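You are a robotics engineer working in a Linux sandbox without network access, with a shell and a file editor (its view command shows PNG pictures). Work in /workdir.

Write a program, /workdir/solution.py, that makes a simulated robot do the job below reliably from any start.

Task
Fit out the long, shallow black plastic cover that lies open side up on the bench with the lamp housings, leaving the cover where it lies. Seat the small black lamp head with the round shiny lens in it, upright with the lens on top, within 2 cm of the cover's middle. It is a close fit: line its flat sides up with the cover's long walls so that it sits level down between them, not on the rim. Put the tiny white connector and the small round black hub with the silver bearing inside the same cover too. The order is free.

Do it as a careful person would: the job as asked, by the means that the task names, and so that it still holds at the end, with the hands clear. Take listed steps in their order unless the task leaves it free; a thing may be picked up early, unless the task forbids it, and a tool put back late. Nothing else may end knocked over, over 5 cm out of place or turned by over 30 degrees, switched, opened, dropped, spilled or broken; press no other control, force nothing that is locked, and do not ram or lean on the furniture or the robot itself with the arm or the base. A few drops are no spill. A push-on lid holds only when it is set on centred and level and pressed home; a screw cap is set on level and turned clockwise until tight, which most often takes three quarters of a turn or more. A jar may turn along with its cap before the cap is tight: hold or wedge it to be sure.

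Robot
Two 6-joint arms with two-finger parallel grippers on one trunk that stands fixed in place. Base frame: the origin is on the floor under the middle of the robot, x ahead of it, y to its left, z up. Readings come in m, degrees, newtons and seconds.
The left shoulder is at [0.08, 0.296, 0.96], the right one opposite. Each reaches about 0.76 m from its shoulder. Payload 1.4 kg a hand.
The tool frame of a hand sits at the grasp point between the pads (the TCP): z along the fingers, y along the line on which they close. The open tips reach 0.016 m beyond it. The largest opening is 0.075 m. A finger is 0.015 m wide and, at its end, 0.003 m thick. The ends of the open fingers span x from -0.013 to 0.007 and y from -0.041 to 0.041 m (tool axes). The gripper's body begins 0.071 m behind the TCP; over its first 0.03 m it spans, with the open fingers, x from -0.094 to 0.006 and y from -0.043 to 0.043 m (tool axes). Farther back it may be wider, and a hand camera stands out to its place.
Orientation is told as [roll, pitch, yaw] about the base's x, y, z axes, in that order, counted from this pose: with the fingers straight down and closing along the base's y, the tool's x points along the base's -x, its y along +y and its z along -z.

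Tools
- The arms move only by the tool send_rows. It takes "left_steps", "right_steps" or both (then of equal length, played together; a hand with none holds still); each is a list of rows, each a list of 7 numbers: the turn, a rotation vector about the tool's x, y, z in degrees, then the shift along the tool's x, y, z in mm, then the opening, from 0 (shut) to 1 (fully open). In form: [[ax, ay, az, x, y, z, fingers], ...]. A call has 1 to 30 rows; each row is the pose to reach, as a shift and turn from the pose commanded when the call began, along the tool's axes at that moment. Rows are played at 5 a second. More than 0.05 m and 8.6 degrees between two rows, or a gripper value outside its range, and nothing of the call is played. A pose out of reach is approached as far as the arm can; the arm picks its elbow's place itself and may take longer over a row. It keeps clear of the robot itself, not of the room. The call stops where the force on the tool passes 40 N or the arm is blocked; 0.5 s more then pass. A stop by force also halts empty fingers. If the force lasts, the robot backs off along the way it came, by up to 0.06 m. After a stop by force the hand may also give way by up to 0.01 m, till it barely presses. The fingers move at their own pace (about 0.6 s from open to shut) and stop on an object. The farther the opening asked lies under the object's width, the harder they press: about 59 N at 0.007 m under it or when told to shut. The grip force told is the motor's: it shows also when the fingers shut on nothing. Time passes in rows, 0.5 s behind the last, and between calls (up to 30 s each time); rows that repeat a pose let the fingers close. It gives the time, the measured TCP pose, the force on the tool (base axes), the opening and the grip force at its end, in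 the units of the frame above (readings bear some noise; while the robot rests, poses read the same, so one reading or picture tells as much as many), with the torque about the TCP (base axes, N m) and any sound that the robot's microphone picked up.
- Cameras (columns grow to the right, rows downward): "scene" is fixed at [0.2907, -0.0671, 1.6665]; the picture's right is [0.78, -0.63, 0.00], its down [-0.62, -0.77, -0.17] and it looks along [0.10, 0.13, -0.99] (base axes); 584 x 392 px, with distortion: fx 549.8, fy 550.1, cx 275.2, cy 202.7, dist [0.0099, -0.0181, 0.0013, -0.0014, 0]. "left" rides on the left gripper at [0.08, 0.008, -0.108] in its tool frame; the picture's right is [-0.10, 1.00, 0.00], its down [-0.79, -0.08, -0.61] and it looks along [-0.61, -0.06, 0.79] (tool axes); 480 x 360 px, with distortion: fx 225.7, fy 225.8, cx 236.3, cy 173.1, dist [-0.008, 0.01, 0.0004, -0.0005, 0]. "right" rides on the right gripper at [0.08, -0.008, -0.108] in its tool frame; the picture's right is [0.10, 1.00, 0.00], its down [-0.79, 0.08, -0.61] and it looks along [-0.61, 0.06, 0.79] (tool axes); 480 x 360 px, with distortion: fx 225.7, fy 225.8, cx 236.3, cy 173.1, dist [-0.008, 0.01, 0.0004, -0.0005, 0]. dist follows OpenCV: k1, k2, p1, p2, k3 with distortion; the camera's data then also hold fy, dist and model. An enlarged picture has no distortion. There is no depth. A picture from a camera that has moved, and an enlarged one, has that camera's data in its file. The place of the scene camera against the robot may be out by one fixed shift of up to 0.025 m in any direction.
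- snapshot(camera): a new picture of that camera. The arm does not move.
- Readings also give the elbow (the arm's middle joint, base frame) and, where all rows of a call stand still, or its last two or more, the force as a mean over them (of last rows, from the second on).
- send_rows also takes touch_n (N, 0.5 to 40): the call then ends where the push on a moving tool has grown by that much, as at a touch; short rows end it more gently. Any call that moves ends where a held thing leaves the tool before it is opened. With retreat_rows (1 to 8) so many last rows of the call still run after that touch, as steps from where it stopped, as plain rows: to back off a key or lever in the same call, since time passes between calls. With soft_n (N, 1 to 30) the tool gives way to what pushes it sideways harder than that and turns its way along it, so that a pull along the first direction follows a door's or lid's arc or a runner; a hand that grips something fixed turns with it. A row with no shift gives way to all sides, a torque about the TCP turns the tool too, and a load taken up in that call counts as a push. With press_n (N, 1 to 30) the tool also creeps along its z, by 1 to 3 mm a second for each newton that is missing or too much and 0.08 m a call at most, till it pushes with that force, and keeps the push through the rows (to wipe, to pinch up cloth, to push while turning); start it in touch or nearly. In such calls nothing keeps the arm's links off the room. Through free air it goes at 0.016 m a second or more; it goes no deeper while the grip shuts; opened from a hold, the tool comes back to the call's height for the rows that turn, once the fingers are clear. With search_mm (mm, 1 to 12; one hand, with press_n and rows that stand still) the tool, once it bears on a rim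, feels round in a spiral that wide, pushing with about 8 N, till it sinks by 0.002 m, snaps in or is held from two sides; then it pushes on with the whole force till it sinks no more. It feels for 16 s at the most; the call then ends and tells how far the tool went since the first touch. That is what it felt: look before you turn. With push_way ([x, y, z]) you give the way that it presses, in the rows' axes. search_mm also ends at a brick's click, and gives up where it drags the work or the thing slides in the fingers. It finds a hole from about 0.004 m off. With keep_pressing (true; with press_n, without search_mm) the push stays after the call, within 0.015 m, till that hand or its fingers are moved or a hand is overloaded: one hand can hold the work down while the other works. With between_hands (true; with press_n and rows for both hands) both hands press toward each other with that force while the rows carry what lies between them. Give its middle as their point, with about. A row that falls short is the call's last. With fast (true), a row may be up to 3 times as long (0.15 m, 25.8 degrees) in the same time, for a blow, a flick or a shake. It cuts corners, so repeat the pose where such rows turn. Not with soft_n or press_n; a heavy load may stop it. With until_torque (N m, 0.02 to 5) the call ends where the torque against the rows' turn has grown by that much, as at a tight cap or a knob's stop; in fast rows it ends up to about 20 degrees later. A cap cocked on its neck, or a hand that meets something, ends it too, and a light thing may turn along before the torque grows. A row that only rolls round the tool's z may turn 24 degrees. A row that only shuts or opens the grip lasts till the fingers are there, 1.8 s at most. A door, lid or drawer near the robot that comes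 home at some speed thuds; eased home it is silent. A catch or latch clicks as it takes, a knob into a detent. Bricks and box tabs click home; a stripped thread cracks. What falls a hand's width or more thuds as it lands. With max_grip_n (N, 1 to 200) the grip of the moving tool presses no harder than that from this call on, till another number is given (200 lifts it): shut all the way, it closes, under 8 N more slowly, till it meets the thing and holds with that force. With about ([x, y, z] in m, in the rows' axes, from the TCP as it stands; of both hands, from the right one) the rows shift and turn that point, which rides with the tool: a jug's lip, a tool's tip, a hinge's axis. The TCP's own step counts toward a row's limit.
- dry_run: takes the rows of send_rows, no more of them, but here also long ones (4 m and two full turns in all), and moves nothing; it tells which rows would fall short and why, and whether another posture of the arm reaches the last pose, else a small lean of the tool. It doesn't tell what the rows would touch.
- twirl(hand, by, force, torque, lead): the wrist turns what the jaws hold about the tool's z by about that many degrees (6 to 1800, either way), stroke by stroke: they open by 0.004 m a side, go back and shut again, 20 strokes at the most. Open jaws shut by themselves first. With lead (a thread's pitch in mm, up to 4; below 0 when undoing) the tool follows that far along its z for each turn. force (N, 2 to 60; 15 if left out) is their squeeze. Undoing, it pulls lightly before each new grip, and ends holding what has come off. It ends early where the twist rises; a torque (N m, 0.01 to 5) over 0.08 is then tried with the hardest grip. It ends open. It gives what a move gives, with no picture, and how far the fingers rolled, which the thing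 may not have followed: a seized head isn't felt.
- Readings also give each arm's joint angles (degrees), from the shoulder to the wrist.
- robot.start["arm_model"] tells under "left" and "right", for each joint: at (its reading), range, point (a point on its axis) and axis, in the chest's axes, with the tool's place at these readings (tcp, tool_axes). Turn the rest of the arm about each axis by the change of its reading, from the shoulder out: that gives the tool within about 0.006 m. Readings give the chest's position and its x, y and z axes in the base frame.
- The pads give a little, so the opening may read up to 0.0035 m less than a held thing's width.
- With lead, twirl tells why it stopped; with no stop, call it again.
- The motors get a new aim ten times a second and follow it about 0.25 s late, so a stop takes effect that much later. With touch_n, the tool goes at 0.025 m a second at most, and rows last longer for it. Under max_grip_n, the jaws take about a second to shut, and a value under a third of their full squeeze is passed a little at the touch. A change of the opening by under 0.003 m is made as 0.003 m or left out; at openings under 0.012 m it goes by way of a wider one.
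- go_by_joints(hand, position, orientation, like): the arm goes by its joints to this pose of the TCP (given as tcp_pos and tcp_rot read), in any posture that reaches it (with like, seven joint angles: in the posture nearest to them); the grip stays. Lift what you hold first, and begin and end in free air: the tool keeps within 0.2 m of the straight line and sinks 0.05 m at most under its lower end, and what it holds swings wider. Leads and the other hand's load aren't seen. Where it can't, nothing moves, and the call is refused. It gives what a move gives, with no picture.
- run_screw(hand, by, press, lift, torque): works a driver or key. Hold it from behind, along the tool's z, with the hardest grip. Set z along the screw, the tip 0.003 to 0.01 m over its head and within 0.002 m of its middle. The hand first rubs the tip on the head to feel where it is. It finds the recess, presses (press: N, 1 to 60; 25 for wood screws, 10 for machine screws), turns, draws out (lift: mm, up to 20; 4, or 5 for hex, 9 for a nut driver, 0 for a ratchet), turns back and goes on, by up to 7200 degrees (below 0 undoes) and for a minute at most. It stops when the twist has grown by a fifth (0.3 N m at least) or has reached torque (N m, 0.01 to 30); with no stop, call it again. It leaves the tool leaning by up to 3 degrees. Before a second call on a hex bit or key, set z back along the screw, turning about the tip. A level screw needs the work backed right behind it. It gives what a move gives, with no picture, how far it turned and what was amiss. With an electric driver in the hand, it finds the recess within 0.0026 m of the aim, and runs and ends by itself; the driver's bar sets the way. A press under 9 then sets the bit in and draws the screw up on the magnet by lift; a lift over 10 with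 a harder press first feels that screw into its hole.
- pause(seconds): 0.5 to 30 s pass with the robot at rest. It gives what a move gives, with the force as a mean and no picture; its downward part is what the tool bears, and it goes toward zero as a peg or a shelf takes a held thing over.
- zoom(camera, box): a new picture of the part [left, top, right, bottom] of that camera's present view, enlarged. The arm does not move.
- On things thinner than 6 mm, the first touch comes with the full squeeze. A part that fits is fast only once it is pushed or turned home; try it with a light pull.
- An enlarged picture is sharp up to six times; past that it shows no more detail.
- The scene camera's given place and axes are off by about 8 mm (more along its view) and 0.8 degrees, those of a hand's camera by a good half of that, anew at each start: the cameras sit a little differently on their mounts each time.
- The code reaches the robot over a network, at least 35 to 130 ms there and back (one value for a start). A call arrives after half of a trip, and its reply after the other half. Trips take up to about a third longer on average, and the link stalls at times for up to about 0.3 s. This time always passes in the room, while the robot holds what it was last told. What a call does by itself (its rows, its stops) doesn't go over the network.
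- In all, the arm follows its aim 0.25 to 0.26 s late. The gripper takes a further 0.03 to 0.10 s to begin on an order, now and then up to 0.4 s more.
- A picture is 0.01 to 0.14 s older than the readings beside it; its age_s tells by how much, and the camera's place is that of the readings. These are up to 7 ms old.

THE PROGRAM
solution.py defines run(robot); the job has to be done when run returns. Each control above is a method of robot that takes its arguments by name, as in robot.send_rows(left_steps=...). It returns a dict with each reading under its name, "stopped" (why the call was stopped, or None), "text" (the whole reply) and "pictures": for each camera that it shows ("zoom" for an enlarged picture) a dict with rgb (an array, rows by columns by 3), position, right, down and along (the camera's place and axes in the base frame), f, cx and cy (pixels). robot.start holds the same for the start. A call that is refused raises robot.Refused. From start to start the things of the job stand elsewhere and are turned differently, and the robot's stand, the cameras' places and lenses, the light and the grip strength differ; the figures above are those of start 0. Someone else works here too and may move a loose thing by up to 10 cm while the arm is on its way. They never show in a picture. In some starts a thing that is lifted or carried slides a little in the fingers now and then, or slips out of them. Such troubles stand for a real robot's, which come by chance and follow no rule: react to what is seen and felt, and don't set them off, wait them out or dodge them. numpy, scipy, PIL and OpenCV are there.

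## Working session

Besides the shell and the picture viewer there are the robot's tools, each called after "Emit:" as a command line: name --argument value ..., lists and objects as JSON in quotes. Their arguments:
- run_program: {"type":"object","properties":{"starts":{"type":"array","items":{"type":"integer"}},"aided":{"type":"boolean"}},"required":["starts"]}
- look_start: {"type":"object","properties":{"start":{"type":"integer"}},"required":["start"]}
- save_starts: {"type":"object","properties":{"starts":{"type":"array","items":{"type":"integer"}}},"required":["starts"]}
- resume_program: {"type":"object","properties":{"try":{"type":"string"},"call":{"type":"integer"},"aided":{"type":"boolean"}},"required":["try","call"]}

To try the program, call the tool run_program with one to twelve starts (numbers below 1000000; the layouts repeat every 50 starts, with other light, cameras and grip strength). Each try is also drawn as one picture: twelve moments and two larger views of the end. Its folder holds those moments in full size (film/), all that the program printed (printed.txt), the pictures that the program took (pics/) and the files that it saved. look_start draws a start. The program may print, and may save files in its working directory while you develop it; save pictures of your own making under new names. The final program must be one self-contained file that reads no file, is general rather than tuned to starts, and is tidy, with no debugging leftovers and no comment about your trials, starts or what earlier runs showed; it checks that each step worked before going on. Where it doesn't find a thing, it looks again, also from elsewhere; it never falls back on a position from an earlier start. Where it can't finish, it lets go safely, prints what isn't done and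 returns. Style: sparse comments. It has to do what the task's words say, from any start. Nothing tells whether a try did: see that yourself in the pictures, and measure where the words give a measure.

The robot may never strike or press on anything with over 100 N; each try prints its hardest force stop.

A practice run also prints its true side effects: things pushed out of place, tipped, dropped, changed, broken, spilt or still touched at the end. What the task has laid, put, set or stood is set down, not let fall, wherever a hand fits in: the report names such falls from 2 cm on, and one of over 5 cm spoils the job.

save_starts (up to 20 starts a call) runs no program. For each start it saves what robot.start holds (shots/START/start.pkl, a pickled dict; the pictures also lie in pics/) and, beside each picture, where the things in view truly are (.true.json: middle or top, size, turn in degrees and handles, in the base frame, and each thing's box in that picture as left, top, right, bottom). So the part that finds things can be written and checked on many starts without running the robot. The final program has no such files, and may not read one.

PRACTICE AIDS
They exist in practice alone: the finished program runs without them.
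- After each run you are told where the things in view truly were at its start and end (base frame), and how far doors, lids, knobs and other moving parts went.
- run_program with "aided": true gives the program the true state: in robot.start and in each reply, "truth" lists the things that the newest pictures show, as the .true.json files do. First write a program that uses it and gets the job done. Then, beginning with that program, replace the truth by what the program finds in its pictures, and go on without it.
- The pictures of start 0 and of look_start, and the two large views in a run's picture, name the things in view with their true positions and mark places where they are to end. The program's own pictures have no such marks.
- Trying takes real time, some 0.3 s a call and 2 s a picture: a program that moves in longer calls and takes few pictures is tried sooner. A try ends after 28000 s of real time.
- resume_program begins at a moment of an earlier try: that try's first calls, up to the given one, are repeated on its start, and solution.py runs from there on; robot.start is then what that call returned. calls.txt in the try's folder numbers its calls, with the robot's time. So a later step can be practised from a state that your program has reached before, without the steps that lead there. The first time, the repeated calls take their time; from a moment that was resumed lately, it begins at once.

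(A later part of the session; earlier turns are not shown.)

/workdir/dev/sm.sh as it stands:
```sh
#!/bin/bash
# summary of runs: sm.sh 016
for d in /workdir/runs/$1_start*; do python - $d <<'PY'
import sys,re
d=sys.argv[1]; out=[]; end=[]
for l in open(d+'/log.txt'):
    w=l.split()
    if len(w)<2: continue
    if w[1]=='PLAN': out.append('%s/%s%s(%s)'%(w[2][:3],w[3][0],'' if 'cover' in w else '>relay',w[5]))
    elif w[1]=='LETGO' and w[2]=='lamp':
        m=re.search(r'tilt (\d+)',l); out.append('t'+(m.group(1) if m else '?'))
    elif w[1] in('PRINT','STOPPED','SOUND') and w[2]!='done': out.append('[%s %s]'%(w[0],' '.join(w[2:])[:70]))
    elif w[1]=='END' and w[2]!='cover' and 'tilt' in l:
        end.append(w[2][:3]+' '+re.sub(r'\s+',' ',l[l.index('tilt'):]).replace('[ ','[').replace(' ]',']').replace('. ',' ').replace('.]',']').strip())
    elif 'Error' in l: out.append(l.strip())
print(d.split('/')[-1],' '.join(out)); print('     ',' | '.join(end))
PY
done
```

```bash
cd /workdir; dev/sm.sh 034 | cut -c1-210; grep -n "LETGO\|survey\|   connector\|fit #.* connector" runs/034_start350/log.txt | tail -14 | cut -c1-230; grep -n "LETGO\|survey\|   connector\|fit #.* connector" runs/034_start363/log.txt | tail -12 | cut -c1-230
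```

```text
034_start350 con/r(5.9) [85.6 the connector is not where it was] con/r(5.8) hub/l(14.9) lam/l(2.3) t3
      con tilt 0 z [4 10] rel [-49.4 10.9 7] | hub tilt 10 z [6 38] rel [-47.4 13.1 22] | lam tilt 3 z [11 70] rel [3.3 5.1 41]
034_start351 con/r(2.8) [78.5 the connector is not where it was] con/r(3.1) hub/l(2.8) lam/r(1.3) t4 lam/r(1.0) t5
      con tilt 0 z [4 10] rel [-48.4 16.3 7] | hub tilt 17 z [2 38] rel [-46.8 -14.5 20] | lam tilt 6 z [10 71] rel [8.6 5.2 41]
034_start352 con/r(1.3) hub/r(3.9) lam/r(1.1) t4
      con tilt 0 z [4 10] rel [-48.2 15.2 7] | hub tilt 17 z [2 38] rel [-42.6 -14.3 20] | lam tilt 4 z [11 71] rel [7.3 5.9 41]
034_start353 con/r(1.6) hub/l(2.3) lam/r(1.2) t3
      con tilt 0 z [4 10] rel [-47.8 -14.9 7] | hub tilt 17 z [2 39] rel [-44.1 14.1 20] | lam tilt 4 z [11 71] rel [4.5 -5 41]
034_start358 con/r(2.7) hub/r(1.1) lam/r(1.3) t4
      con tilt 0 z [4 10] rel [-49.7 18.8 7] | hub tilt 18 z [1 39] rel [-46.2 -13.8 20] | lam tilt 4 z [11 71] rel [4.3 4.6 41]
034_start361 con/r(2.2) hub/r(1.4) lam/r(1.4) t7 lam/r(2.3) t3
      con tilt 0 z [4 10] rel [-47.9 13.6 7] | hub tilt 17 z [3 38] rel [-40.6 -14.1 20] | lam tilt 6 z [10 71] rel [9.3 6.2 41]
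034_start363 con/r(7.1) hub/l>relay(0.3) hub/r(1.6) lam/r(2.6) t5
      con tilt 0 z [4 10] rel [26.8 -15.6 7] | hub tilt 17 z [2 39] rel [-45.5 -13.7 20] | lam tilt 5 z [10 71] rel [3.8 -4.7 41]
034_start365 con/r(1.5) hub/l(7.7) lam/r(1.8) t3
      con tilt 0 z [4 10] rel [-49.9 14.3 7] | hub tilt 17 z [2 39] rel [-42.5 -14.7 20] | lam tilt 3 z [11 70] rel [11.6 3.2 41]
034_start367 con/r(2.1) hub/l(5.3) lam/r(1.1) t6
      con tilt 0 z [4 10] rel [-47.3 -11.7 7] | hub tilt 17 z [2 38] rel [-42.4 14.3 20] | lam tilt 6 z [10 71] rel [6.8 -6 41]
034_start368 con/r(2.8) hub/r(1.7) lam/r(1.3) t7
      con tilt 0 z [4 10] rel [-47.5 20.1 7] | hub tilt 18 z [3 38] rel [-43.9 -14.8 20] | lam tilt 7 z [9 72] rel [8.7 -6.3 41]
034_start370 con/r(4.4) hub/r(1.1) [151.9 the hub is not where it was] hub/r(2.3) lam/r(3.0) t10 lam/r(2.7) t5
      con tilt 0 z [4 10] rel [-47.9 -13.6 7] | hub tilt 17 z [4 37] rel [-41.3 13.4 20] | lam tilt 5 z [10 71] rel [10.5 5.1 41]
034_start371 con/r(2.6) hub/r(3.4) lam/l(2.5) t3
      con tilt 0 z [4 10] rel [-47.5 12.9 7] | hub tilt 18 z [3 38] rel [-44.9 -13.8 20] | lam tilt 3 z [11 70] rel [4 4.9 41]
129: 174.1 LETGO connector [-50.1  15.5  11.5] r[  0.7 -37.8 -95.5] | true [642. -34.] yaw 40.0 tilt 36 z [ 4. 19.] rel [-48.4   9.6  12. ]
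132: 176.1    fit #22 connector 0.57 [652.3 -36.3  10.1] r[ -4.5 -34.2  30.8] moved [-1.8 -2.1  7.1] | true [642. -34.] yaw 40.0 tilt 36 z [ 4. 19.] rel [-48.4   9.6  12. ]
133: 176.1    fit #23 connector 0.72 [655.3 -36.1  13.4] r[-18.8 -58.1  42. ] moved [ 1.2 -1.9 10.4] | true [642. -34.] yaw 40.0 tilt 36 z [ 4. 19.] rel [-48.4   9.6  12. ]
139: 184.0    fit #-1 connector 0.58 [653.5 -34.6   8.7] r[-14.3 -57.3  47.1] moved [ 4.2  6.7 -0.9] | true [642. -34.] yaw 40.0 tilt 36 z [ 4. 19.] rel [-48.4   9.6  12. ]
141: 184.0 survey {'connector': True, 'hub': False, 'lamp': False} rise 0.015631415311875507
144: 184.0     connector [653.5 -34.6   8.7] r[-14.3 -57.3  47.1] [-49.4   8.5   8.7] r[-14.3 -57.3 -85.7] | true [642. -34.] yaw 40.0 tilt 36 z [ 4. 19.] rel [-48.4   9.6  12. ]
239: 251.5 LETGO hub [-49.7   7.1  15.3] r[  -5.1   -5.  -113.4] | true [641. -36.] yaw 161.0 tilt 15 z [ 7. 42.] rel [-49.2  11.7  24. ]
248: 262.4    fit #-1 connector 0.00 [653.7 -34.9   8.7] r[-14.3 -57.3  47.4] moved [0. 0. 0.] | true [641. -37.] yaw 41.0 tilt 2 z [ 4. 10.] rel [-50.   12.4   7. ]
250: 262.4 survey {'connector': True, 'hub': True, 'lamp': False} rise 0.015631415311875507
251: 262.4     connector [653.7 -34.9   8.7] r[-14.3 -57.3  47.4] [-49.7   8.6   8.7] r[-14.3 -57.3 -85.5] | true [641. -37.] yaw 41.0 tilt 2 z [ 4. 10.] rel [-50.   12.4   7. ]
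337: 307.3 LETGO lamp [ 3.4  4.9 14.3] r[ -4.9   0.1 178.8] | true [608.   5.] yaw -138.0 tilt 3 z [11. 70.] rel [ 3.3  5.1 41. ]
346: 317.3    fit #-1 connector 0.00 [652.1 -36.4   8.7] r[-14.3 -57.3  46.5] moved [0. 0. 0.] | true [639. -38.] yaw 41.0 tilt 0 z [ 4. 10.] rel [-49.4  10.9   7. ]
348: 317.3 survey {'connector': True, 'hub': True, 'lamp': True} rise 0.015631415311875507
349: 317.3     connector [652.1 -36.4   8.7] r[-14.3 -57.3  46.5] [-49.    7.7   8.7] r[-14.3 -57.3 -85.5] | true [639. -38.] yaw 41.0 tilt 0 z [ 4. 10.] rel [-49.4  10.9   7. ]
158: 175.1 LETGO hub [ -49.4 -164.1    0.2] r[  0.2  -0.1 120.3] | true [525.  22.] yaw -121.0 tilt 0 z [ 0. 22.]
164: 184.3    fit #-1 connector 0.73 [ 590.2 -120.9    5.6] r[ -4.4  -1.  -26.2] moved [-0.1 -0.1  0.2] | true [ 591. -126.] yaw 153.0 tilt 0 z [ 4. 10.] rel [ 26.5 -16.1   7. ]
167: 184.3 survey {'connector': True, 'hub': False, 'lamp': False} rise 0.04051503357505948
170: 184.3     connector [ 590.2 -120.9    5.6] r[ -4.4  -1.  -26.2] [ 26.6 -16.6   5.6] r[ -4.4  -1.  101.5] | true [ 591. -126.] yaw 153.0 tilt 0 z [ 4. 10.] rel [ 26.5 -16.1   7. ]
259: 232.2 LETGO hub [-45.1  -9.   15. ] r[ 0.2 -0.2 45.8] | true [637. -71.] yaw 167.0 tilt 17 z [ 2. 39.] rel [-45.1 -13.7  20. ]
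267: 242.1    fit #-1 connector 0.73 [ 590.2 -121.1    5.4] r[ -5.3  -0.1 -26.6] moved [ 0.1 -0.4 -0.1] | true [ 591. -126.] yaw 153.0 tilt 0 z [ 4. 10.] rel [ 26.5 -16.1   7. ]
269: 242.1 survey {'connector': True, 'hub': True, 'lamp': False} rise 0.04051503357505948
272: 242.1     connector [ 590.2 -121.1    5.4] r[ -5.3  -0.1 -26.6] [ 26.7 -16.5   5.4] r[ -5.3  -0.1 101.1] | true [ 591. -126.] yaw 153.0 tilt 0 z [ 4. 10.] rel [ 26.5 -16.1   7. ]
372: 292.2 LETGO lamp [ 3.5 -3.9 14.2] r[ 0.   4.8 90.2] | true [ 613. -114.] yaw -129.0 tilt 5 z [10. 71.] rel [ 3.8 -4.7 41. ]
380: 301.7    fit #-1 connector 0.00 [ 590.3 -120.7    5.4] r[ -5.3  -0.1 -26.7] moved [0. 0. 0.] | true [ 590. -125.] yaw 153.0 tilt 0 z [ 4. 10.] rel [ 26.8 -15.6   7. ]
382: 301.7 survey {'connector': True, 'hub': True, 'lamp': True} rise 0.04051503357505948
383: 301.7     connector [ 590.3 -120.7    5.4] r[ -5.3  -0.1 -26.7] [ 26.3 -15.4   5.4] r[ -5.3  -0.1 101.5] | true [ 590. -125.] yaw 153.0 tilt 0 z [ 4. 10.] rel [ 26.8 -15.6   7. ]
```

Emit:
run_program --starts '[372,374,375,376,378,380,382,383,384,386,387,388]' --aided true

```text
start 372: the program ran to its end; ended at 258 s after 239 calls; force stops 0; side effects: none; picture: runs/035_start372/film.png
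truly, at the start (base frame, m): lamp head middle [0.363, 0.119, 0.778], turned 25.0 degrees; black yoke cover middle [0.467, -0.005, 0.761], turned 47.0 degrees; dropped connector middle [0.456, 0.088, 0.753], turned -141.0 degrees; red-dot spindle hub middle [0.536, 0.305, 0.761], turned 126.0 degrees; insulating tape middle [0.347, 0.219, 0.759], turned 45.0 degrees; red-dot hub bearing middle [0.536, 0.305, 0.775], slid to 0.0 (shut 0.0, open 0.007); black lamp housing middle [0.678, 0.202, 0.845], turned 31.0 degrees
truly, at the end (base frame, m): lamp head middle [0.467, 0.004, 0.791], turned -43.0 degrees; black yoke cover middle [0.467, -0.004, 0.761], turned 47.0 degrees; dropped connector middle [0.422, -0.031, 0.757], turned 137.0 degrees; red-dot spindle hub middle [0.445, -0.048, 0.77], turned 85.0 degrees; black lamp housing middle [0.595, 0.6, 0.845], turned 55.0 degrees; insulating tape middle [0.347, 0.219, 0.759], turned 45.0 degrees
truly, parts that move: red-dot hub bearing slides from 0 (shut) to 7 (open) mm: 0 at the start, 0 to 0 on the way, 0 at the end
257 done

start 374: the program ran to its end; ended at 252 s after 245 calls; force stops 0; side effects: none; picture: runs/035_start374/film.png
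truly, at the start (base frame, m): lamp head middle [0.491, 0.001, 0.778], turned 171.0 degrees; black yoke cover middle [0.369, -0.132, 0.761], turned -74.0 degrees; dropped connector middle [0.375, 0.101, 0.753], turned -4.0 degrees; red-dot spindle hub middle [0.584, 0.133, 0.761], turned -10.0 degrees; insulating tape middle [0.45, 0.16, 0.759], turned 0.0 degrees; red-dot hub bearing middle [0.584, 0.133, 0.775], slid to 0.0 (shut 0.0, open 0.007); black lamp housing middle [0.672, -0.086, 0.845], turned -14.0 degrees
truly, at the end (base frame, m): lamp head middle [0.377, -0.14, 0.791], turned 109.0 degrees; black yoke cover middle [0.37, -0.132, 0.761], turned -73.0 degrees; dropped connector middle [0.372, -0.079, 0.757], turned 11.0 degrees; red-dot spindle hub middle [0.345, -0.097, 0.77], turned -120.0 degrees
truly, parts that move: red-dot hub bearing slides from 0 (shut) to 7 (open) mm: 0 at the start, 0 to 0 on the way, 0 at the end
251 done

start 375: the program ran to its end; ended at 286 s after 252 calls; force stops 0; side effects: none; picture: runs/035_start375/film.png
truly, at the start (base frame, m): lamp head middle [0.367, 0.02, 0.778], turned -55.0 degrees; black yoke cover middle [0.563, -0.081, 0.761], turned -147.0 degrees; dropped connector middle [0.404, -0.022, 0.753], turned 93.0 degrees; red-dot spindle hub middle [0.461, 0.16, 0.761], turned 25.0 degrees; insulating tape middle [0.347, 0.148, 0.759], turned 45.0 degrees; red-dot hub bearing middle [0.461, 0.16, 0.775], slid to 0.0 (shut 0.0, open 0.007); black lamp housing middle [0.678, 0.131, 0.845], turned 31.0 degrees
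truly, at the end (base frame, m): lamp head middle [0.556, -0.079, 0.791], turned -57.0 degrees; black yoke cover middle [0.563, -0.081, 0.761], turned -147.0 degrees; dropped connector middle [0.615, -0.069, 0.757], turned 122.0 degrees; red-dot spindle hub middle [0.592, -0.044, 0.77], turned -16.0 degrees; black lamp housing middle [0.595, 0.529, 0.845], turned 55.0 degrees; insulating tape middle [0.347, 0.148, 0.759], turned 45.0 degrees
truly, parts that move: red-dot hub bearing slides from 0 (shut) to 7 (open) mm: 0 at the start, 0 to 0 on the way, 0 at the end
161 the hub is not where it was
285 done

start 376: the program ran to its end; ended at 264 s after 230 calls; force stops 0; side effects: none; picture: runs/035_start376/film.png
truly, at the start (base frame, m): lamp head middle [0.375, 0.032, 0.778], turned 160.0 degrees; black yoke cover middle [0.525, -0.139, 0.761], turned 50.0 degrees; dropped connector middle [0.343, -0.026, 0.753], turned 48.0 degrees; red-dot spindle hub middle [0.424, 0.127, 0.761], turned -24.0 degrees; insulating tape middle [0.347, 0.148, 0.759], turned 45.0 degrees; red-dot hub bearing middle [0.424, 0.127, 0.775], slid to 0.0 (shut 0.0, open 0.007)
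truly, at the end (base frame, m): lamp head middle [0.525, -0.129, 0.791], turned 141.0 degrees; black yoke cover middle [0.524, -0.138, 0.761], turned 51.0 degrees; dropped connector middle [0.482, -0.166, 0.757], turned -42.0 degrees; red-dot spindle hub middle [0.507, -0.18, 0.771], turned -102.0 degrees; insulating tape middle [0.347, 0.148, 0.759], turned 45.0 degrees
truly, parts that move: red-dot hub bearing slides from 0 (shut) to 7 (open) mm: 0 at the start, 0 to 0 on the way, 0 at the end
262 done

start 378: the program ran to its end; ended at 292 s after 257 calls; force stops 0; side effects: none; picture: runs/035_start378/film.png
truly, at the start (base frame, m): lamp head middle [0.325, 0.006, 0.778], turned -73.0 degrees; black yoke cover middle [0.511, -0.088, 0.761], turned 48.0 degrees; dropped connector middle [0.391, -0.06, 0.753], turned 37.0 degrees; red-dot spindle hub middle [0.487, 0.082, 0.761], turned 139.0 degrees; insulating tape middle [0.347, 0.148, 0.759], turned 45.0 degrees; red-dot hub bearing middle [0.487, 0.082, 0.775], slid to 0.0 (shut 0.0, open 0.007); black lamp housing middle [0.678, 0.131, 0.845], turned 31.0 degrees
truly, at the end (base frame, m): lamp head middle [0.511, -0.079, 0.791], turned -132.0 degrees; black yoke cover middle [0.51, -0.087, 0.761], turned 48.0 degrees; dropped connector middle [0.467, -0.112, 0.757], turned -38.0 degrees; red-dot spindle hub middle [0.492, -0.128, 0.771], turned 72.0 degrees
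truly, parts that move: red-dot hub bearing slides from 0 (shut) to 7 (open) mm: 0 at the start, 0 to 0 on the way, 0 at the end
80 the connector is not where it was
291 done

start 380: the program ran to its end; ended at 270 s after 237 calls; force stops 0; side effects: none; picture: runs/035_start380/film.png
truly, at the start (base frame, m): lamp head middle [0.431, 0.075, 0.778], turned 153.0 degrees; black yoke cover middle [0.506, -0.062, 0.761], turned -158.0 degrees; dropped connector middle [0.38, -0.018, 0.753], turned 143.0 degrees; red-dot spindle hub middle [0.496, 0.257, 0.761], turned -138.0 degrees; insulating tape middle [0.382, 0.184, 0.759], turned 45.0 degrees; red-dot hub bearing middle [0.496, 0.257, 0.775], slid to 0.0 (shut 0.0, open 0.007); black lamp housing middle [0.713, 0.167, 0.845], turned 31.0 degrees
truly, at the end (base frame, m): lamp head middle [0.504, -0.057, 0.791], turned 112.0 degrees; black yoke cover middle [0.506, -0.062, 0.761], turned -158.0 degrees; dropped connector middle [0.547, -0.033, 0.757], turned 133.0 degrees; red-dot spindle hub middle [0.555, -0.058, 0.77], turned -114.0 degrees; insulating tape middle [0.382, 0.184, 0.759], turned 45.0 degrees
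truly, parts that move: red-dot hub bearing slides from 0 (shut) to 7 (open) mm: 0 at the start, 0 to 0 on the way, 0 at the end
268 done

start 382: the program ran to its end; ended at 374 s after 356 calls; force stops 0; side effects: none; picture: runs/035_start382/film.png
truly, at the start (base frame, m): lamp head middle [0.518, 0.089, 0.778], turned -53.0 degrees; black yoke cover middle [0.658, -0.05, 0.761], turned 13.0 degrees; dropped connector middle [0.489, -0.072, 0.753], turned 48.0 degrees; red-dot spindle hub middle [0.561, 0.208, 0.761], turned 139.0 degrees; insulating tape middle [0.417, 0.148, 0.759], turned 45.0 degrees; red-dot hub bearing middle [0.561, 0.208, 0.775], slid to 0.0 (shut 0.0, open 0.007)
truly, at the end (base frame, m): lamp head middle [0.67, -0.052, 0.791], turned -77.0 degrees; black yoke cover middle [0.658, -0.05, 0.761], turned 13.0 degrees; dropped connector middle [0.605, -0.043, 0.757], turned 73.0 degrees; red-dot spindle hub middle [0.62, -0.072, 0.771], turned 34.0 degrees; black lamp housing middle [0.665, 0.529, 0.845], turned 55.0 degrees
truly, parts that move: red-dot hub bearing slides from 0 (shut) to 7 (open) mm: 0 at the start, 0 to 0 on the way, 0 at the end
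270 the lamp is not in the hand
308 the lamp is not in the hand
373 done

start 383: the program ran to its end; ended at 248 s after 226 calls; force stops 0; side effects: none; picture: runs/035_start383/film.png
truly, at the start (base frame, m): lamp head middle [0.394, 0.067, 0.778], turned 29.0 degrees; black yoke cover middle [0.511, -0.099, 0.761], turned -22.0 degrees; dropped connector middle [0.316, 0.05, 0.753], turned 66.0 degrees; red-dot spindle hub middle [0.467, 0.149, 0.761], turned 176.0 degrees; insulating tape middle [0.347, 0.148, 0.759], turned 45.0 degrees; red-dot hub bearing middle [0.467, 0.149, 0.775], slid to 0.0 (shut 0.0, open 0.007); black lamp housing middle [0.678, 0.131, 0.845], turned 31.0 degrees
truly, at the end (base frame, m): lamp head middle [0.52, -0.096, 0.791], turned 69.0 degrees; black yoke cover middle [0.511, -0.098, 0.761], turned -21.0 degrees; dropped connector middle [0.46, -0.095, 0.757], turned 71.0 degrees; red-dot spindle hub middle [0.475, -0.069, 0.77], turned -163.0 degrees
truly, parts that move: red-dot hub bearing slides from 0 (shut) to 7 (open) mm: 0 at the start, 0 to 0 on the way, 0 at the end
247 done

start 384: the program ran to its end; ended at 396 s after 384 calls; force stops 0; side effects: none; picture: runs/035_start384/film.png
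truly, at the start (base frame, m): lamp head middle [0.33, 0.09, 0.778], turned -132.0 degrees; black yoke cover middle [0.465, -0.113, 0.761], turned -45.0 degrees; dropped connector middle [0.378, 0.015, 0.753], turned -83.0 degrees; red-dot spindle hub middle [0.454, 0.15, 0.761], turned 108.0 degrees; insulating tape middle [0.382, 0.184, 0.759], turned 45.0 degrees; red-dot hub bearing middle [0.454, 0.15, 0.775], slid to 0.0 (shut 0.0, open 0.007); black lamp housing middle [0.713, 0.167, 0.845], turned 31.0 degrees
truly, at the end (base frame, m): lamp head middle [0.47, -0.125, 0.791], turned 134.0 degrees; black yoke cover middle [0.466, -0.113, 0.761], turned -45.0 degrees; red-dot spindle hub middle [0.443, -0.071, 0.772], turned 64.0 degrees; black lamp housing middle [0.63, 0.564, 0.845], turned 55.0 degrees; insulating tape middle [0.382, 0.184, 0.759], turned 45.0 degrees
truly, parts that move: red-dot hub bearing slides from 0 (shut) to 7 (open) mm: 0 at the start, 0 to 0 on the way, 0 at the end
84 the connector is not where it was
396 done

start 386: the program ran to its end; ended at 349 s after 325 calls; force stops 0; side effects: none; picture: runs/035_start386/film.png
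truly, at the start (base frame, m): lamp head middle [0.313, 0.025, 0.778], turned 46.0 degrees; black yoke cover middle [0.431, -0.048, 0.761], turned -130.0 degrees; dropped connector middle [0.265, 0.093, 0.753], turned -60.0 degrees; red-dot spindle hub middle [0.484, 0.266, 0.761], turned -34.0 degrees; insulating tape middle [0.311, 0.184, 0.759], turned 45.0 degrees; red-dot hub bearing middle [0.484, 0.266, 0.775], slid to 0.0 (shut 0.0, open 0.007); black lamp housing middle [0.642, 0.167, 0.845], turned 31.0 degrees; black lamp housing middle [0.559, 0.564, 0.845], turned 55.0 degrees
truly, at the end (base frame, m): lamp head middle [0.422, -0.048, 0.791], turned 48.0 degrees; black yoke cover middle [0.43, -0.047, 0.761], turned -131.0 degrees; dropped connector middle [0.452, -0.002, 0.757], turned -35.0 degrees; red-dot spindle hub middle [0.47, -0.023, 0.77], turned -25.0 degrees; insulating tape middle [0.311, 0.184, 0.759], turned 45.0 degrees
truly, parts that move: red-dot hub bearing slides from 0 (shut) to 7 (open) mm: 0 at the start, 0 to 0 on the way, 0 at the end
91 the fingers do not get down to the connector
348 done

start 387: the program ran to its end; ended at 249 s after 234 calls; force stops 0; side effects: none; picture: runs/035_start387/film.png
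truly, at the start (base frame, m): lamp head middle [0.46, -0.018, 0.778], turned -42.0 degrees; black yoke cover middle [0.597, 0.051, 0.761], turned 155.0 degrees; dropped connector middle [0.264, 0.098, 0.753], turned -84.0 degrees; red-dot spindle hub middle [0.405, 0.282, 0.761], turned 45.0 degrees; red-dot hub bearing middle [0.405, 0.282, 0.775], slid to 0.0 (shut 0.0, open 0.007); insulating tape middle [0.347, 0.219, 0.759], turned 45.0 degrees; black lamp housing middle [0.678, 0.202, 0.845], turned 31.0 degrees
truly, at the end (base frame, m): lamp head middle [0.591, 0.047, 0.791], turned -25.0 degrees; black yoke cover middle [0.597, 0.05, 0.761], turned 155.0 degrees; dropped connector middle [0.572, 0.048, 0.757], turned -114.0 degrees; red-dot spindle hub middle [0.631, 0.018, 0.77], turned -11.0 degrees; black lamp housing middle [0.595, 0.6, 0.845], turned 55.0 degrees; insulating tape middle [0.347, 0.219, 0.759], turned 45.0 degrees
truly, parts that move: red-dot hub bearing slides from 0 (shut) to 7 (open) mm: 0 at the start, 0 to 0 on the way, 0 at the end
249 done

start 388: the program ran to its end; ended at 298 s after 250 calls; force stops 0; side effects: none; picture: runs/035_start388/film.png
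truly, at the start (base frame, m): lamp head middle [0.331, 0.02, 0.778], turned -24.0 degrees; black yoke cover middle [0.5, 0.029, 0.761], turned 46.0 degrees; dropped connector middle [0.409, 0.047, 0.753], turned -160.0 degrees; red-dot spindle hub middle [0.46, 0.111, 0.761], turned -91.0 degrees; insulating tape middle [0.346, 0.148, 0.759], turned 45.0 degrees; red-dot hub bearing middle [0.46, 0.111, 0.775], slid to 0.0 (shut 0.0, open 0.007); black lamp housing middle [0.677, 0.131, 0.845], turned 31.0 degrees; black lamp housing middle [0.594, 0.529, 0.845], turned 55.0 degrees
truly, at the end (base frame, m): lamp head middle [0.501, 0.038, 0.791], turned -43.0 degrees; black yoke cover middle [0.5, 0.029, 0.761], turned 47.0 degrees; dropped connector middle [0.456, 0.003, 0.757], turned 141.0 degrees; red-dot spindle hub middle [0.478, -0.014, 0.77], turned -46.0 degrees; black lamp housing middle [0.594, 0.529, 0.845], turned 55.0 degrees
truly, parts that move: red-dot hub bearing slides from 0 (shut) to 7 (open) mm: 0 at the start, 0 to 0 on the way, 0 at the end
86 the connector is not where it was
296 done
```

```bash
cd /workdir; dev/sm.sh 035 | cut -c1-210
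```

```text
035_start372 con/l(1.2) hub/l(1.1) lam/r(1.0) t5
      con tilt 0 z [4 10] rel [-50.4 14.5 7] | hub tilt 17 z [1 39] rel [-47.2 -13.9 20] | lam tilt 5 z [10 71] rel [5.9 5.5 41]
035_start374 con/l(1.7) hub/l(3.7) lam/l(1.6) t4
      con tilt 0 z [4 10] rel [-50.1 17.4 7] | hub tilt 18 z [1 39] rel [-40.8 -13.7 20] | lam tilt 4 z [11 71] rel [9.7 4.4 41]
035_start375 con/l(6.3) hub/l(1.8) [160.8 the hub is not where it was] hub/l(2.0) lam/r(0.9) t2
      con tilt 0 z [4 10] rel [-50.1 18.3 7] | hub tilt 17 z [1 39] rel [-44.5 -15.2 20] | lam tilt 3 z [11 70] rel [4.8 -5.5 41]
035_start376 con/r(3.8) hub/r(4.8) lam/r(1.3) t4
      con tilt 0 z [4 10] rel [-48.2 15 7] | hub tilt 18 z [2 39] rel [-43.3 -13.2 21] | lam tilt 4 z [11 70] rel [7.6 4.9 41]
035_start378 con/r(1.7) [80.0 the connector is not where it was] con/r(1.6) hub/r(1.1) lam/r(1.0) t2
      con tilt 0 z [4 10] rel [-47.4 15.2 7] | hub tilt 18 z [2 39] rel [-42.5 -14.1 21] | lam tilt 2 z [12 70] rel [6.6 4.6 41]
035_start380 con/l(2.9) hub/l(6.2) lam/r(1.0) t5
      con tilt 0 z [4 10] rel [-48.9 -11.5 7] | hub tilt 17 z [1 39] rel [-46.9 14.6 20] | lam tilt 5 z [10 71] rel [-0 -5.4 41]
035_start382 con/r(5.9) hub/l>relay(0.8) hub/r(2.6) lam/r(4.6) [270.2 stopped in row 6 (right hand): the held thing left the tool; the comma] [270.2 the lamp is not in the hand] lam/r(5.5) [307.8 stopped in row
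      con tilt 0 z [4 10] rel [-50.1 18.7 7] | hub tilt 19 z [2 39] rel [-42 -12.9 21] | lam tilt 4 z [11 71] rel [11.2 -4.6 41]
035_start383 con/r(2.1) hub/l(1.9) lam/l(1.8) t4
      con tilt 0 z [4 10] rel [-48.7 -15.5 7] | hub tilt 17 z [1 39] rel [-44 14.2 20] | lam tilt 4 z [11 71] rel [7.7 5.1 41]
035_start384 con/r(2.7) [84.2 the connector is not where it was] con/r(2.3) hub/l(5.1) lam/r(3.1) t8 lam/r(1.4) t12 lam/l(1.5) t4
      con tilt 0 z [4 10] rel [-51.6 13.4 7] | hub tilt 9 z [7 37] rel [-46 13.4 22] | lam tilt 4 z [11 71] rel [11.3 -5.7 41]
035_start386 con/r(2.4) [90.9 the fingers do not get down to the connector] con/l(1.9) hub/l(0.9) lam/r(1.8) t10 lam/r(1.5) t5
      con tilt 0 z [4 10] rel [-48.4 -12.9 7] | hub tilt 18 z [2 38] rel [-44.4 14.4 20] | lam tilt 5 z [10 71] rel [6 -5.4 41]
035_start387 con/r(6.7) hub/l(3.2) lam/l(1.5) t5
      con tilt 0 z [4 10] rel [21.8 12.4 7] | hub tilt 17 z [2 38] rel [-44.3 14.6 20] | lam tilt 5 z [10 71] rel [4.2 5.3 41]
035_start388 con/l(1.6) [86.5 the connector is not where it was] con/l(2.2) hub/l(0.8) lam/r(1.3) t4
      con tilt 0 z [4 10] rel [-49 14.4 7] | hub tilt 17 z [4 37] rel [-46.5 -13.2 20] | lam tilt 4 z [11 71] rel [7.3 5.4 41]
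```

```bash
cd /workdir && cat dev/lg.sh; dev/lg.sh 035_start382 250 312 "locate\|option\|mosaic\|fit #-1" | cut -c1-215
```

```text
#!/bin/bash
# usage: lg.sh run t0 t1 [grep -v pattern]
awk -v a=$2 -v b=$3 '$1>=a && $1<=b' /workdir/runs/$1/log.txt | grep -v "${4:-locate True}" | sed 's/  */ /g; s/\[ /[/g; s/ \]/]/g; s/connector/con/' | cut -c1-190
 250.2 jaws 0.075 0.0749 0.1
 253.9 move #217 r [484.3 60.1 140.1] r[0. -55. 36.] miss [-3.9 2. 1.1] [0.2 -0.1 0.1] open 74.9 F [-4.2, -4.3, 1.5]
 253.9 fit #73 lamp 0.73 [509.8 81.7 0.] r[-0.1 0.1 37.1] moved [-1.2 -0.4 0.] | true [518. 89.] yaw -53.0 tilt 0 z [0. 56.]
 256.2 move #220 r [504.3 77.6 85.1] r[0. -55. 37.1] miss [0.3 -0.3 -0.4] [-0.1 0.1 -0.1] open 74.9 F [-4.4, -3.0, 1.2]
 256.2 fit #74 lamp 0.76 [510.1 81.4 -0.1] r[-0. 0.1 36.4] moved [-0.8 -0.7 -0.1] | true [518. 89.] yaw -53.0 tilt 0 z [0. 56.]
 258.4 move #223 r [504.5 77.3 40.1] r[0. -55. 36.4] miss [0.6 1.8 2.5] [0.2 -0. 0.3] open 74.9 F [-1.4, 0.5, 2.1]
 258.4 fit #75 lamp 0.74 [510.2 81.8 -0.1] r[0. 0. 36.6] moved [-0.7 -0.3 -0.1] | true [518. 89.] yaw -53.0 tilt 0 z [0. 56.]
 261.5 jaws 0 0.0554 34.6
 261.5 fit #76 lamp 0.77 [510.4 81.3 0.] r[0.2 -0.3 36.3] moved [-0.2 0. 0.2] | true [518. 89.] yaw -53.0 tilt 0 z [0. 56.]
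 261.5 fit #77 lamp 0.77 [510.1 81.1 0.1] r[0.2 -0.3 36.3] moved [-0.4 -0.1 0.3] | true [518. 89.] yaw -53.0 tilt 0 z [0. 56.]
 261.5 grip [32. 0. 28.7] in cover [-105.3 167.6 -0.2] r[0.2 -0.3 23.3]
 263.4 move #229 r [506.1 78.7 80.7] r[-0. -55. 36.6] miss [-1.2 -2.3 -4.6] [-0.5 0.9 -0.3] open 55.4 F [-0.6, -0.2, -3.4]
 263.4 fit #78 lamp 0.75 [508. 79.2 32.2] r[0. 1.2 36.2] moved [-0.1 0.2 0.2] | true [516. 87.] yaw -53.0 tilt 1 z [32. 89.]
 263.4 fit #79 lamp 0.75 [507.9 79.2 32.3] r[0. 1.2 36.2] moved [-0.2 0.1 0.3] | true [516. 87.] yaw -53.0 tilt 1 z [32. 89.]
 263.4 grip [32. 0. 28.7] in cover [-108.2 166. 32.] r[0. 1.2 23.2]
 265.7 move #232 r [558.7 56.7 80.7] r[-0. -55. 30.3] miss [-3.1 -1.5 -6.1] [-0.6 0.7 -0.2] open 55.4 F [-1.2, -1.2, -1.6]
 265.7 fit #80 lamp 0.56 [558.4 58.1 32.4] r[-0.2 0.8 30.2] moved [-0.8 -0. -0.5] | true [567. 67.] yaw -60.0 tilt 2 z [27. 86.]
 265.7 fit #81 lamp 0.72 [559.3 58.6 27.9] r[-0.2 0.8 30.2] moved [0. 0.4 -5.] | true [567. 67.] yaw -60.0 tilt 2 z [27. 86.]
 265.7 grip [36. 0.4 31.9] in cover [-62.9 134.6 27.9] r[-0.2 0.8 17.2]
 267.3 move #235 r [558.6 56.2 85.8] r[-0. -55. 30.3] miss [-3.4 -2.9 -9.2] [-1. 1.2 -0.] open 55.4 F [-1.1, -0.1, -3.6]
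 267.3 fit #82 lamp 0.66 [558.6 55.6 27.8] r[-0.2 1.7 30.2] moved [0.2 0.1 0.2] | true [566. 64.] yaw -60.0 tilt 1 z [28. 85.]
 267.3 fit #83 lamp 0.68 [558.6 55.6 27.5] r[-0.2 1.7 30.2] moved [0.2 0.2 -0.1] | true [566. 64.] yaw -60.0 tilt 1 z [28. 85.]
 267.3 grip [36. 0.4 31.9] in cover [-64.5 131.7 27.6] r[-0.2 1.7 17.2]
 270.2 STOPPED stopped in row 6 (right hand): the held thing left the tool; the commanded pose is now the measured one
 270.2 PRINT the lamp is not in the hand
 272.1 move #239 r [603.6 30.6 167.1] r[0.6 -56.2 23.6] miss [4.2 2. 11.6] [1. -1.4 -0.] open 0.0 F [6.8, 5.2, -0.3]
 279.8 move #241 r [272.1 -512.1 270.] r[-0. -25. -45.] miss [0.1 2.3 0.2] [-0. -0.1 -0.3] open 0.0 F [1.4, 1.1, 0.7]
 280.6 find lamp [0.76, 0.75, 0.73, 0.45, 0.44, 0.38, 0.35] [620.9 41.2 0.] r[0. 0. 28.5] | true [627. 49.] yaw -61.0 tilt 0 z [0. 56.]
 280.6 survey {'con': True, 'hub': True, 'lamp': False} rise 0.021886532674366355
 280.6 cover [650.1 -58.6 0.] r[0. 0. 13.2] [-0. -0. 0.] r[0. 0. -0.] | true [658. -50.] yaw 13.0 tilt 0 z [0. 22.]
 280.6 lamp [620.9 41.2 0.] r[0. 0. 28.5] [-5.6 103.8 0.] r[0. 0. 15.4] | true [627. 49.] yaw -61.0 tilt 0 z [0. 56.]
 280.6 con [597.9 -49.9 3.5] r[-3.5 -30. 73.9] [-48.8 20.4 3.5] r[-3.5 -30. 60.8] | true [605. -43.] yaw 73.0 tilt 0 z [4. 10.] rel [-50.1 18.7 7.]
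 280.6 hub [610.4 -73.1 12.3] r[25.2 -0.8 13.2] [-41.9 -5.1 12.3] r[25.2 -0.8 0.] | true [619. -72.] yaw 34.0 tilt 19 z [2. 40.] rel [-42.9 -12.7 21.]
 280.6 PLAN lamp right cost 5.5 [614.7 37.8 40.1] r[0. -55. 28.5] cover [7.1 0. 13.] height 0.074 via [0.6 -0.]
 289.5 move #253 r [316.2 -144. 270.] r[0. -25. 31.3] miss [0.3 3.9 0.9] [0.2 0. 0.2] open 0.0 F [-1.9, -1.7, -1.2]
 291.4 jaws 0.075 0.0746 0.1
 295.6 move #256 r [591.2 23.5 140.1] r[0. -55. 28.5] miss [1.8 -3.8 0.4] [0.2 -0.2 -0.3] open 74.6 F [-6.4, -2.6, 0.3]
 295.6 fit #85 lamp 0.68 [619.9 40.4 -0.] r[-0. 0.3 29.6] moved [-1. -0.8 -0.] | true [627. 49.] yaw -61.0 tilt 0 z [0. 56.]
 298.1 move #259 r [614.1 37.2 85.1] r[0. -55. 29.6] miss [1.4 -3.1 2.5] [-0.3 0. -0.3] open 74.6 F [-4.2, -4.1, 1.4]
 298.1 fit #86 lamp 0.69 [620. 40.9 0.3] r[0. 0. 29.4] moved [-0.9 -0.3 0.3] | true [627. 49.] yaw -61.0 tilt 0 z [0. 56.]
 299.7 move #262 r [613.9 37.5 85.1] r[-0. -55. 29.4] miss [0.7 -0.7 -1.2] [-0.1 -0.2 0.] open 74.6 F [1.2, -0.1, 2.0]
 299.7 fit #87 lamp 0.70 [620.3 40.7 -0.2] r[-0. 0.1 28.8] moved [-0.6 -0.4 -0.2] | true [627. 49.] yaw -61.0 tilt 0 z [0. 56.]
 301.8 move #265 r [614.1 37.4 40.1] r[0. -55. 28.7] miss [1. -1.3 1.6] [-0.1 -0.3 0.] open 74.6 F [-0.5, -0.7, 2.0]
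 301.8 fit #88 lamp 0.70 [620.2 40.6 -0.] r[0.1 0.1 29.] moved [-0.7 -0.5 -0.] | true [627. 49.] yaw -61.0 tilt 0 z [0. 56.]
 304.9 jaws 0 0.0554 35.2
 304.9 fit #89 lamp 0.70 [620.5 40.3 -0.1] r[-0.1 -0.1 29.1] moved [-0.3 0.5 -0.2] | true [628. 49.] yaw -61.0 tilt 0 z [0. 56.]
 304.9 fit #90 lamp 0.70 [620.5 40.3 -0.1] r[-0.1 -0.1 29.1] moved [-0.2 0.6 -0.2] | true [628. 49.] yaw -61.0 tilt 0 z [0. 56.]
 304.9 grip [29.1 0. 28.9] in cover [-6.1 102.5 0.1] r[-0.1 -0.1 15.9]
 307.8 STOPPED stopped in row 7 (right hand): the held thing left the tool; the commanded pose is now the measured one
 307.8 PRINT the lamp is not in the hand
```

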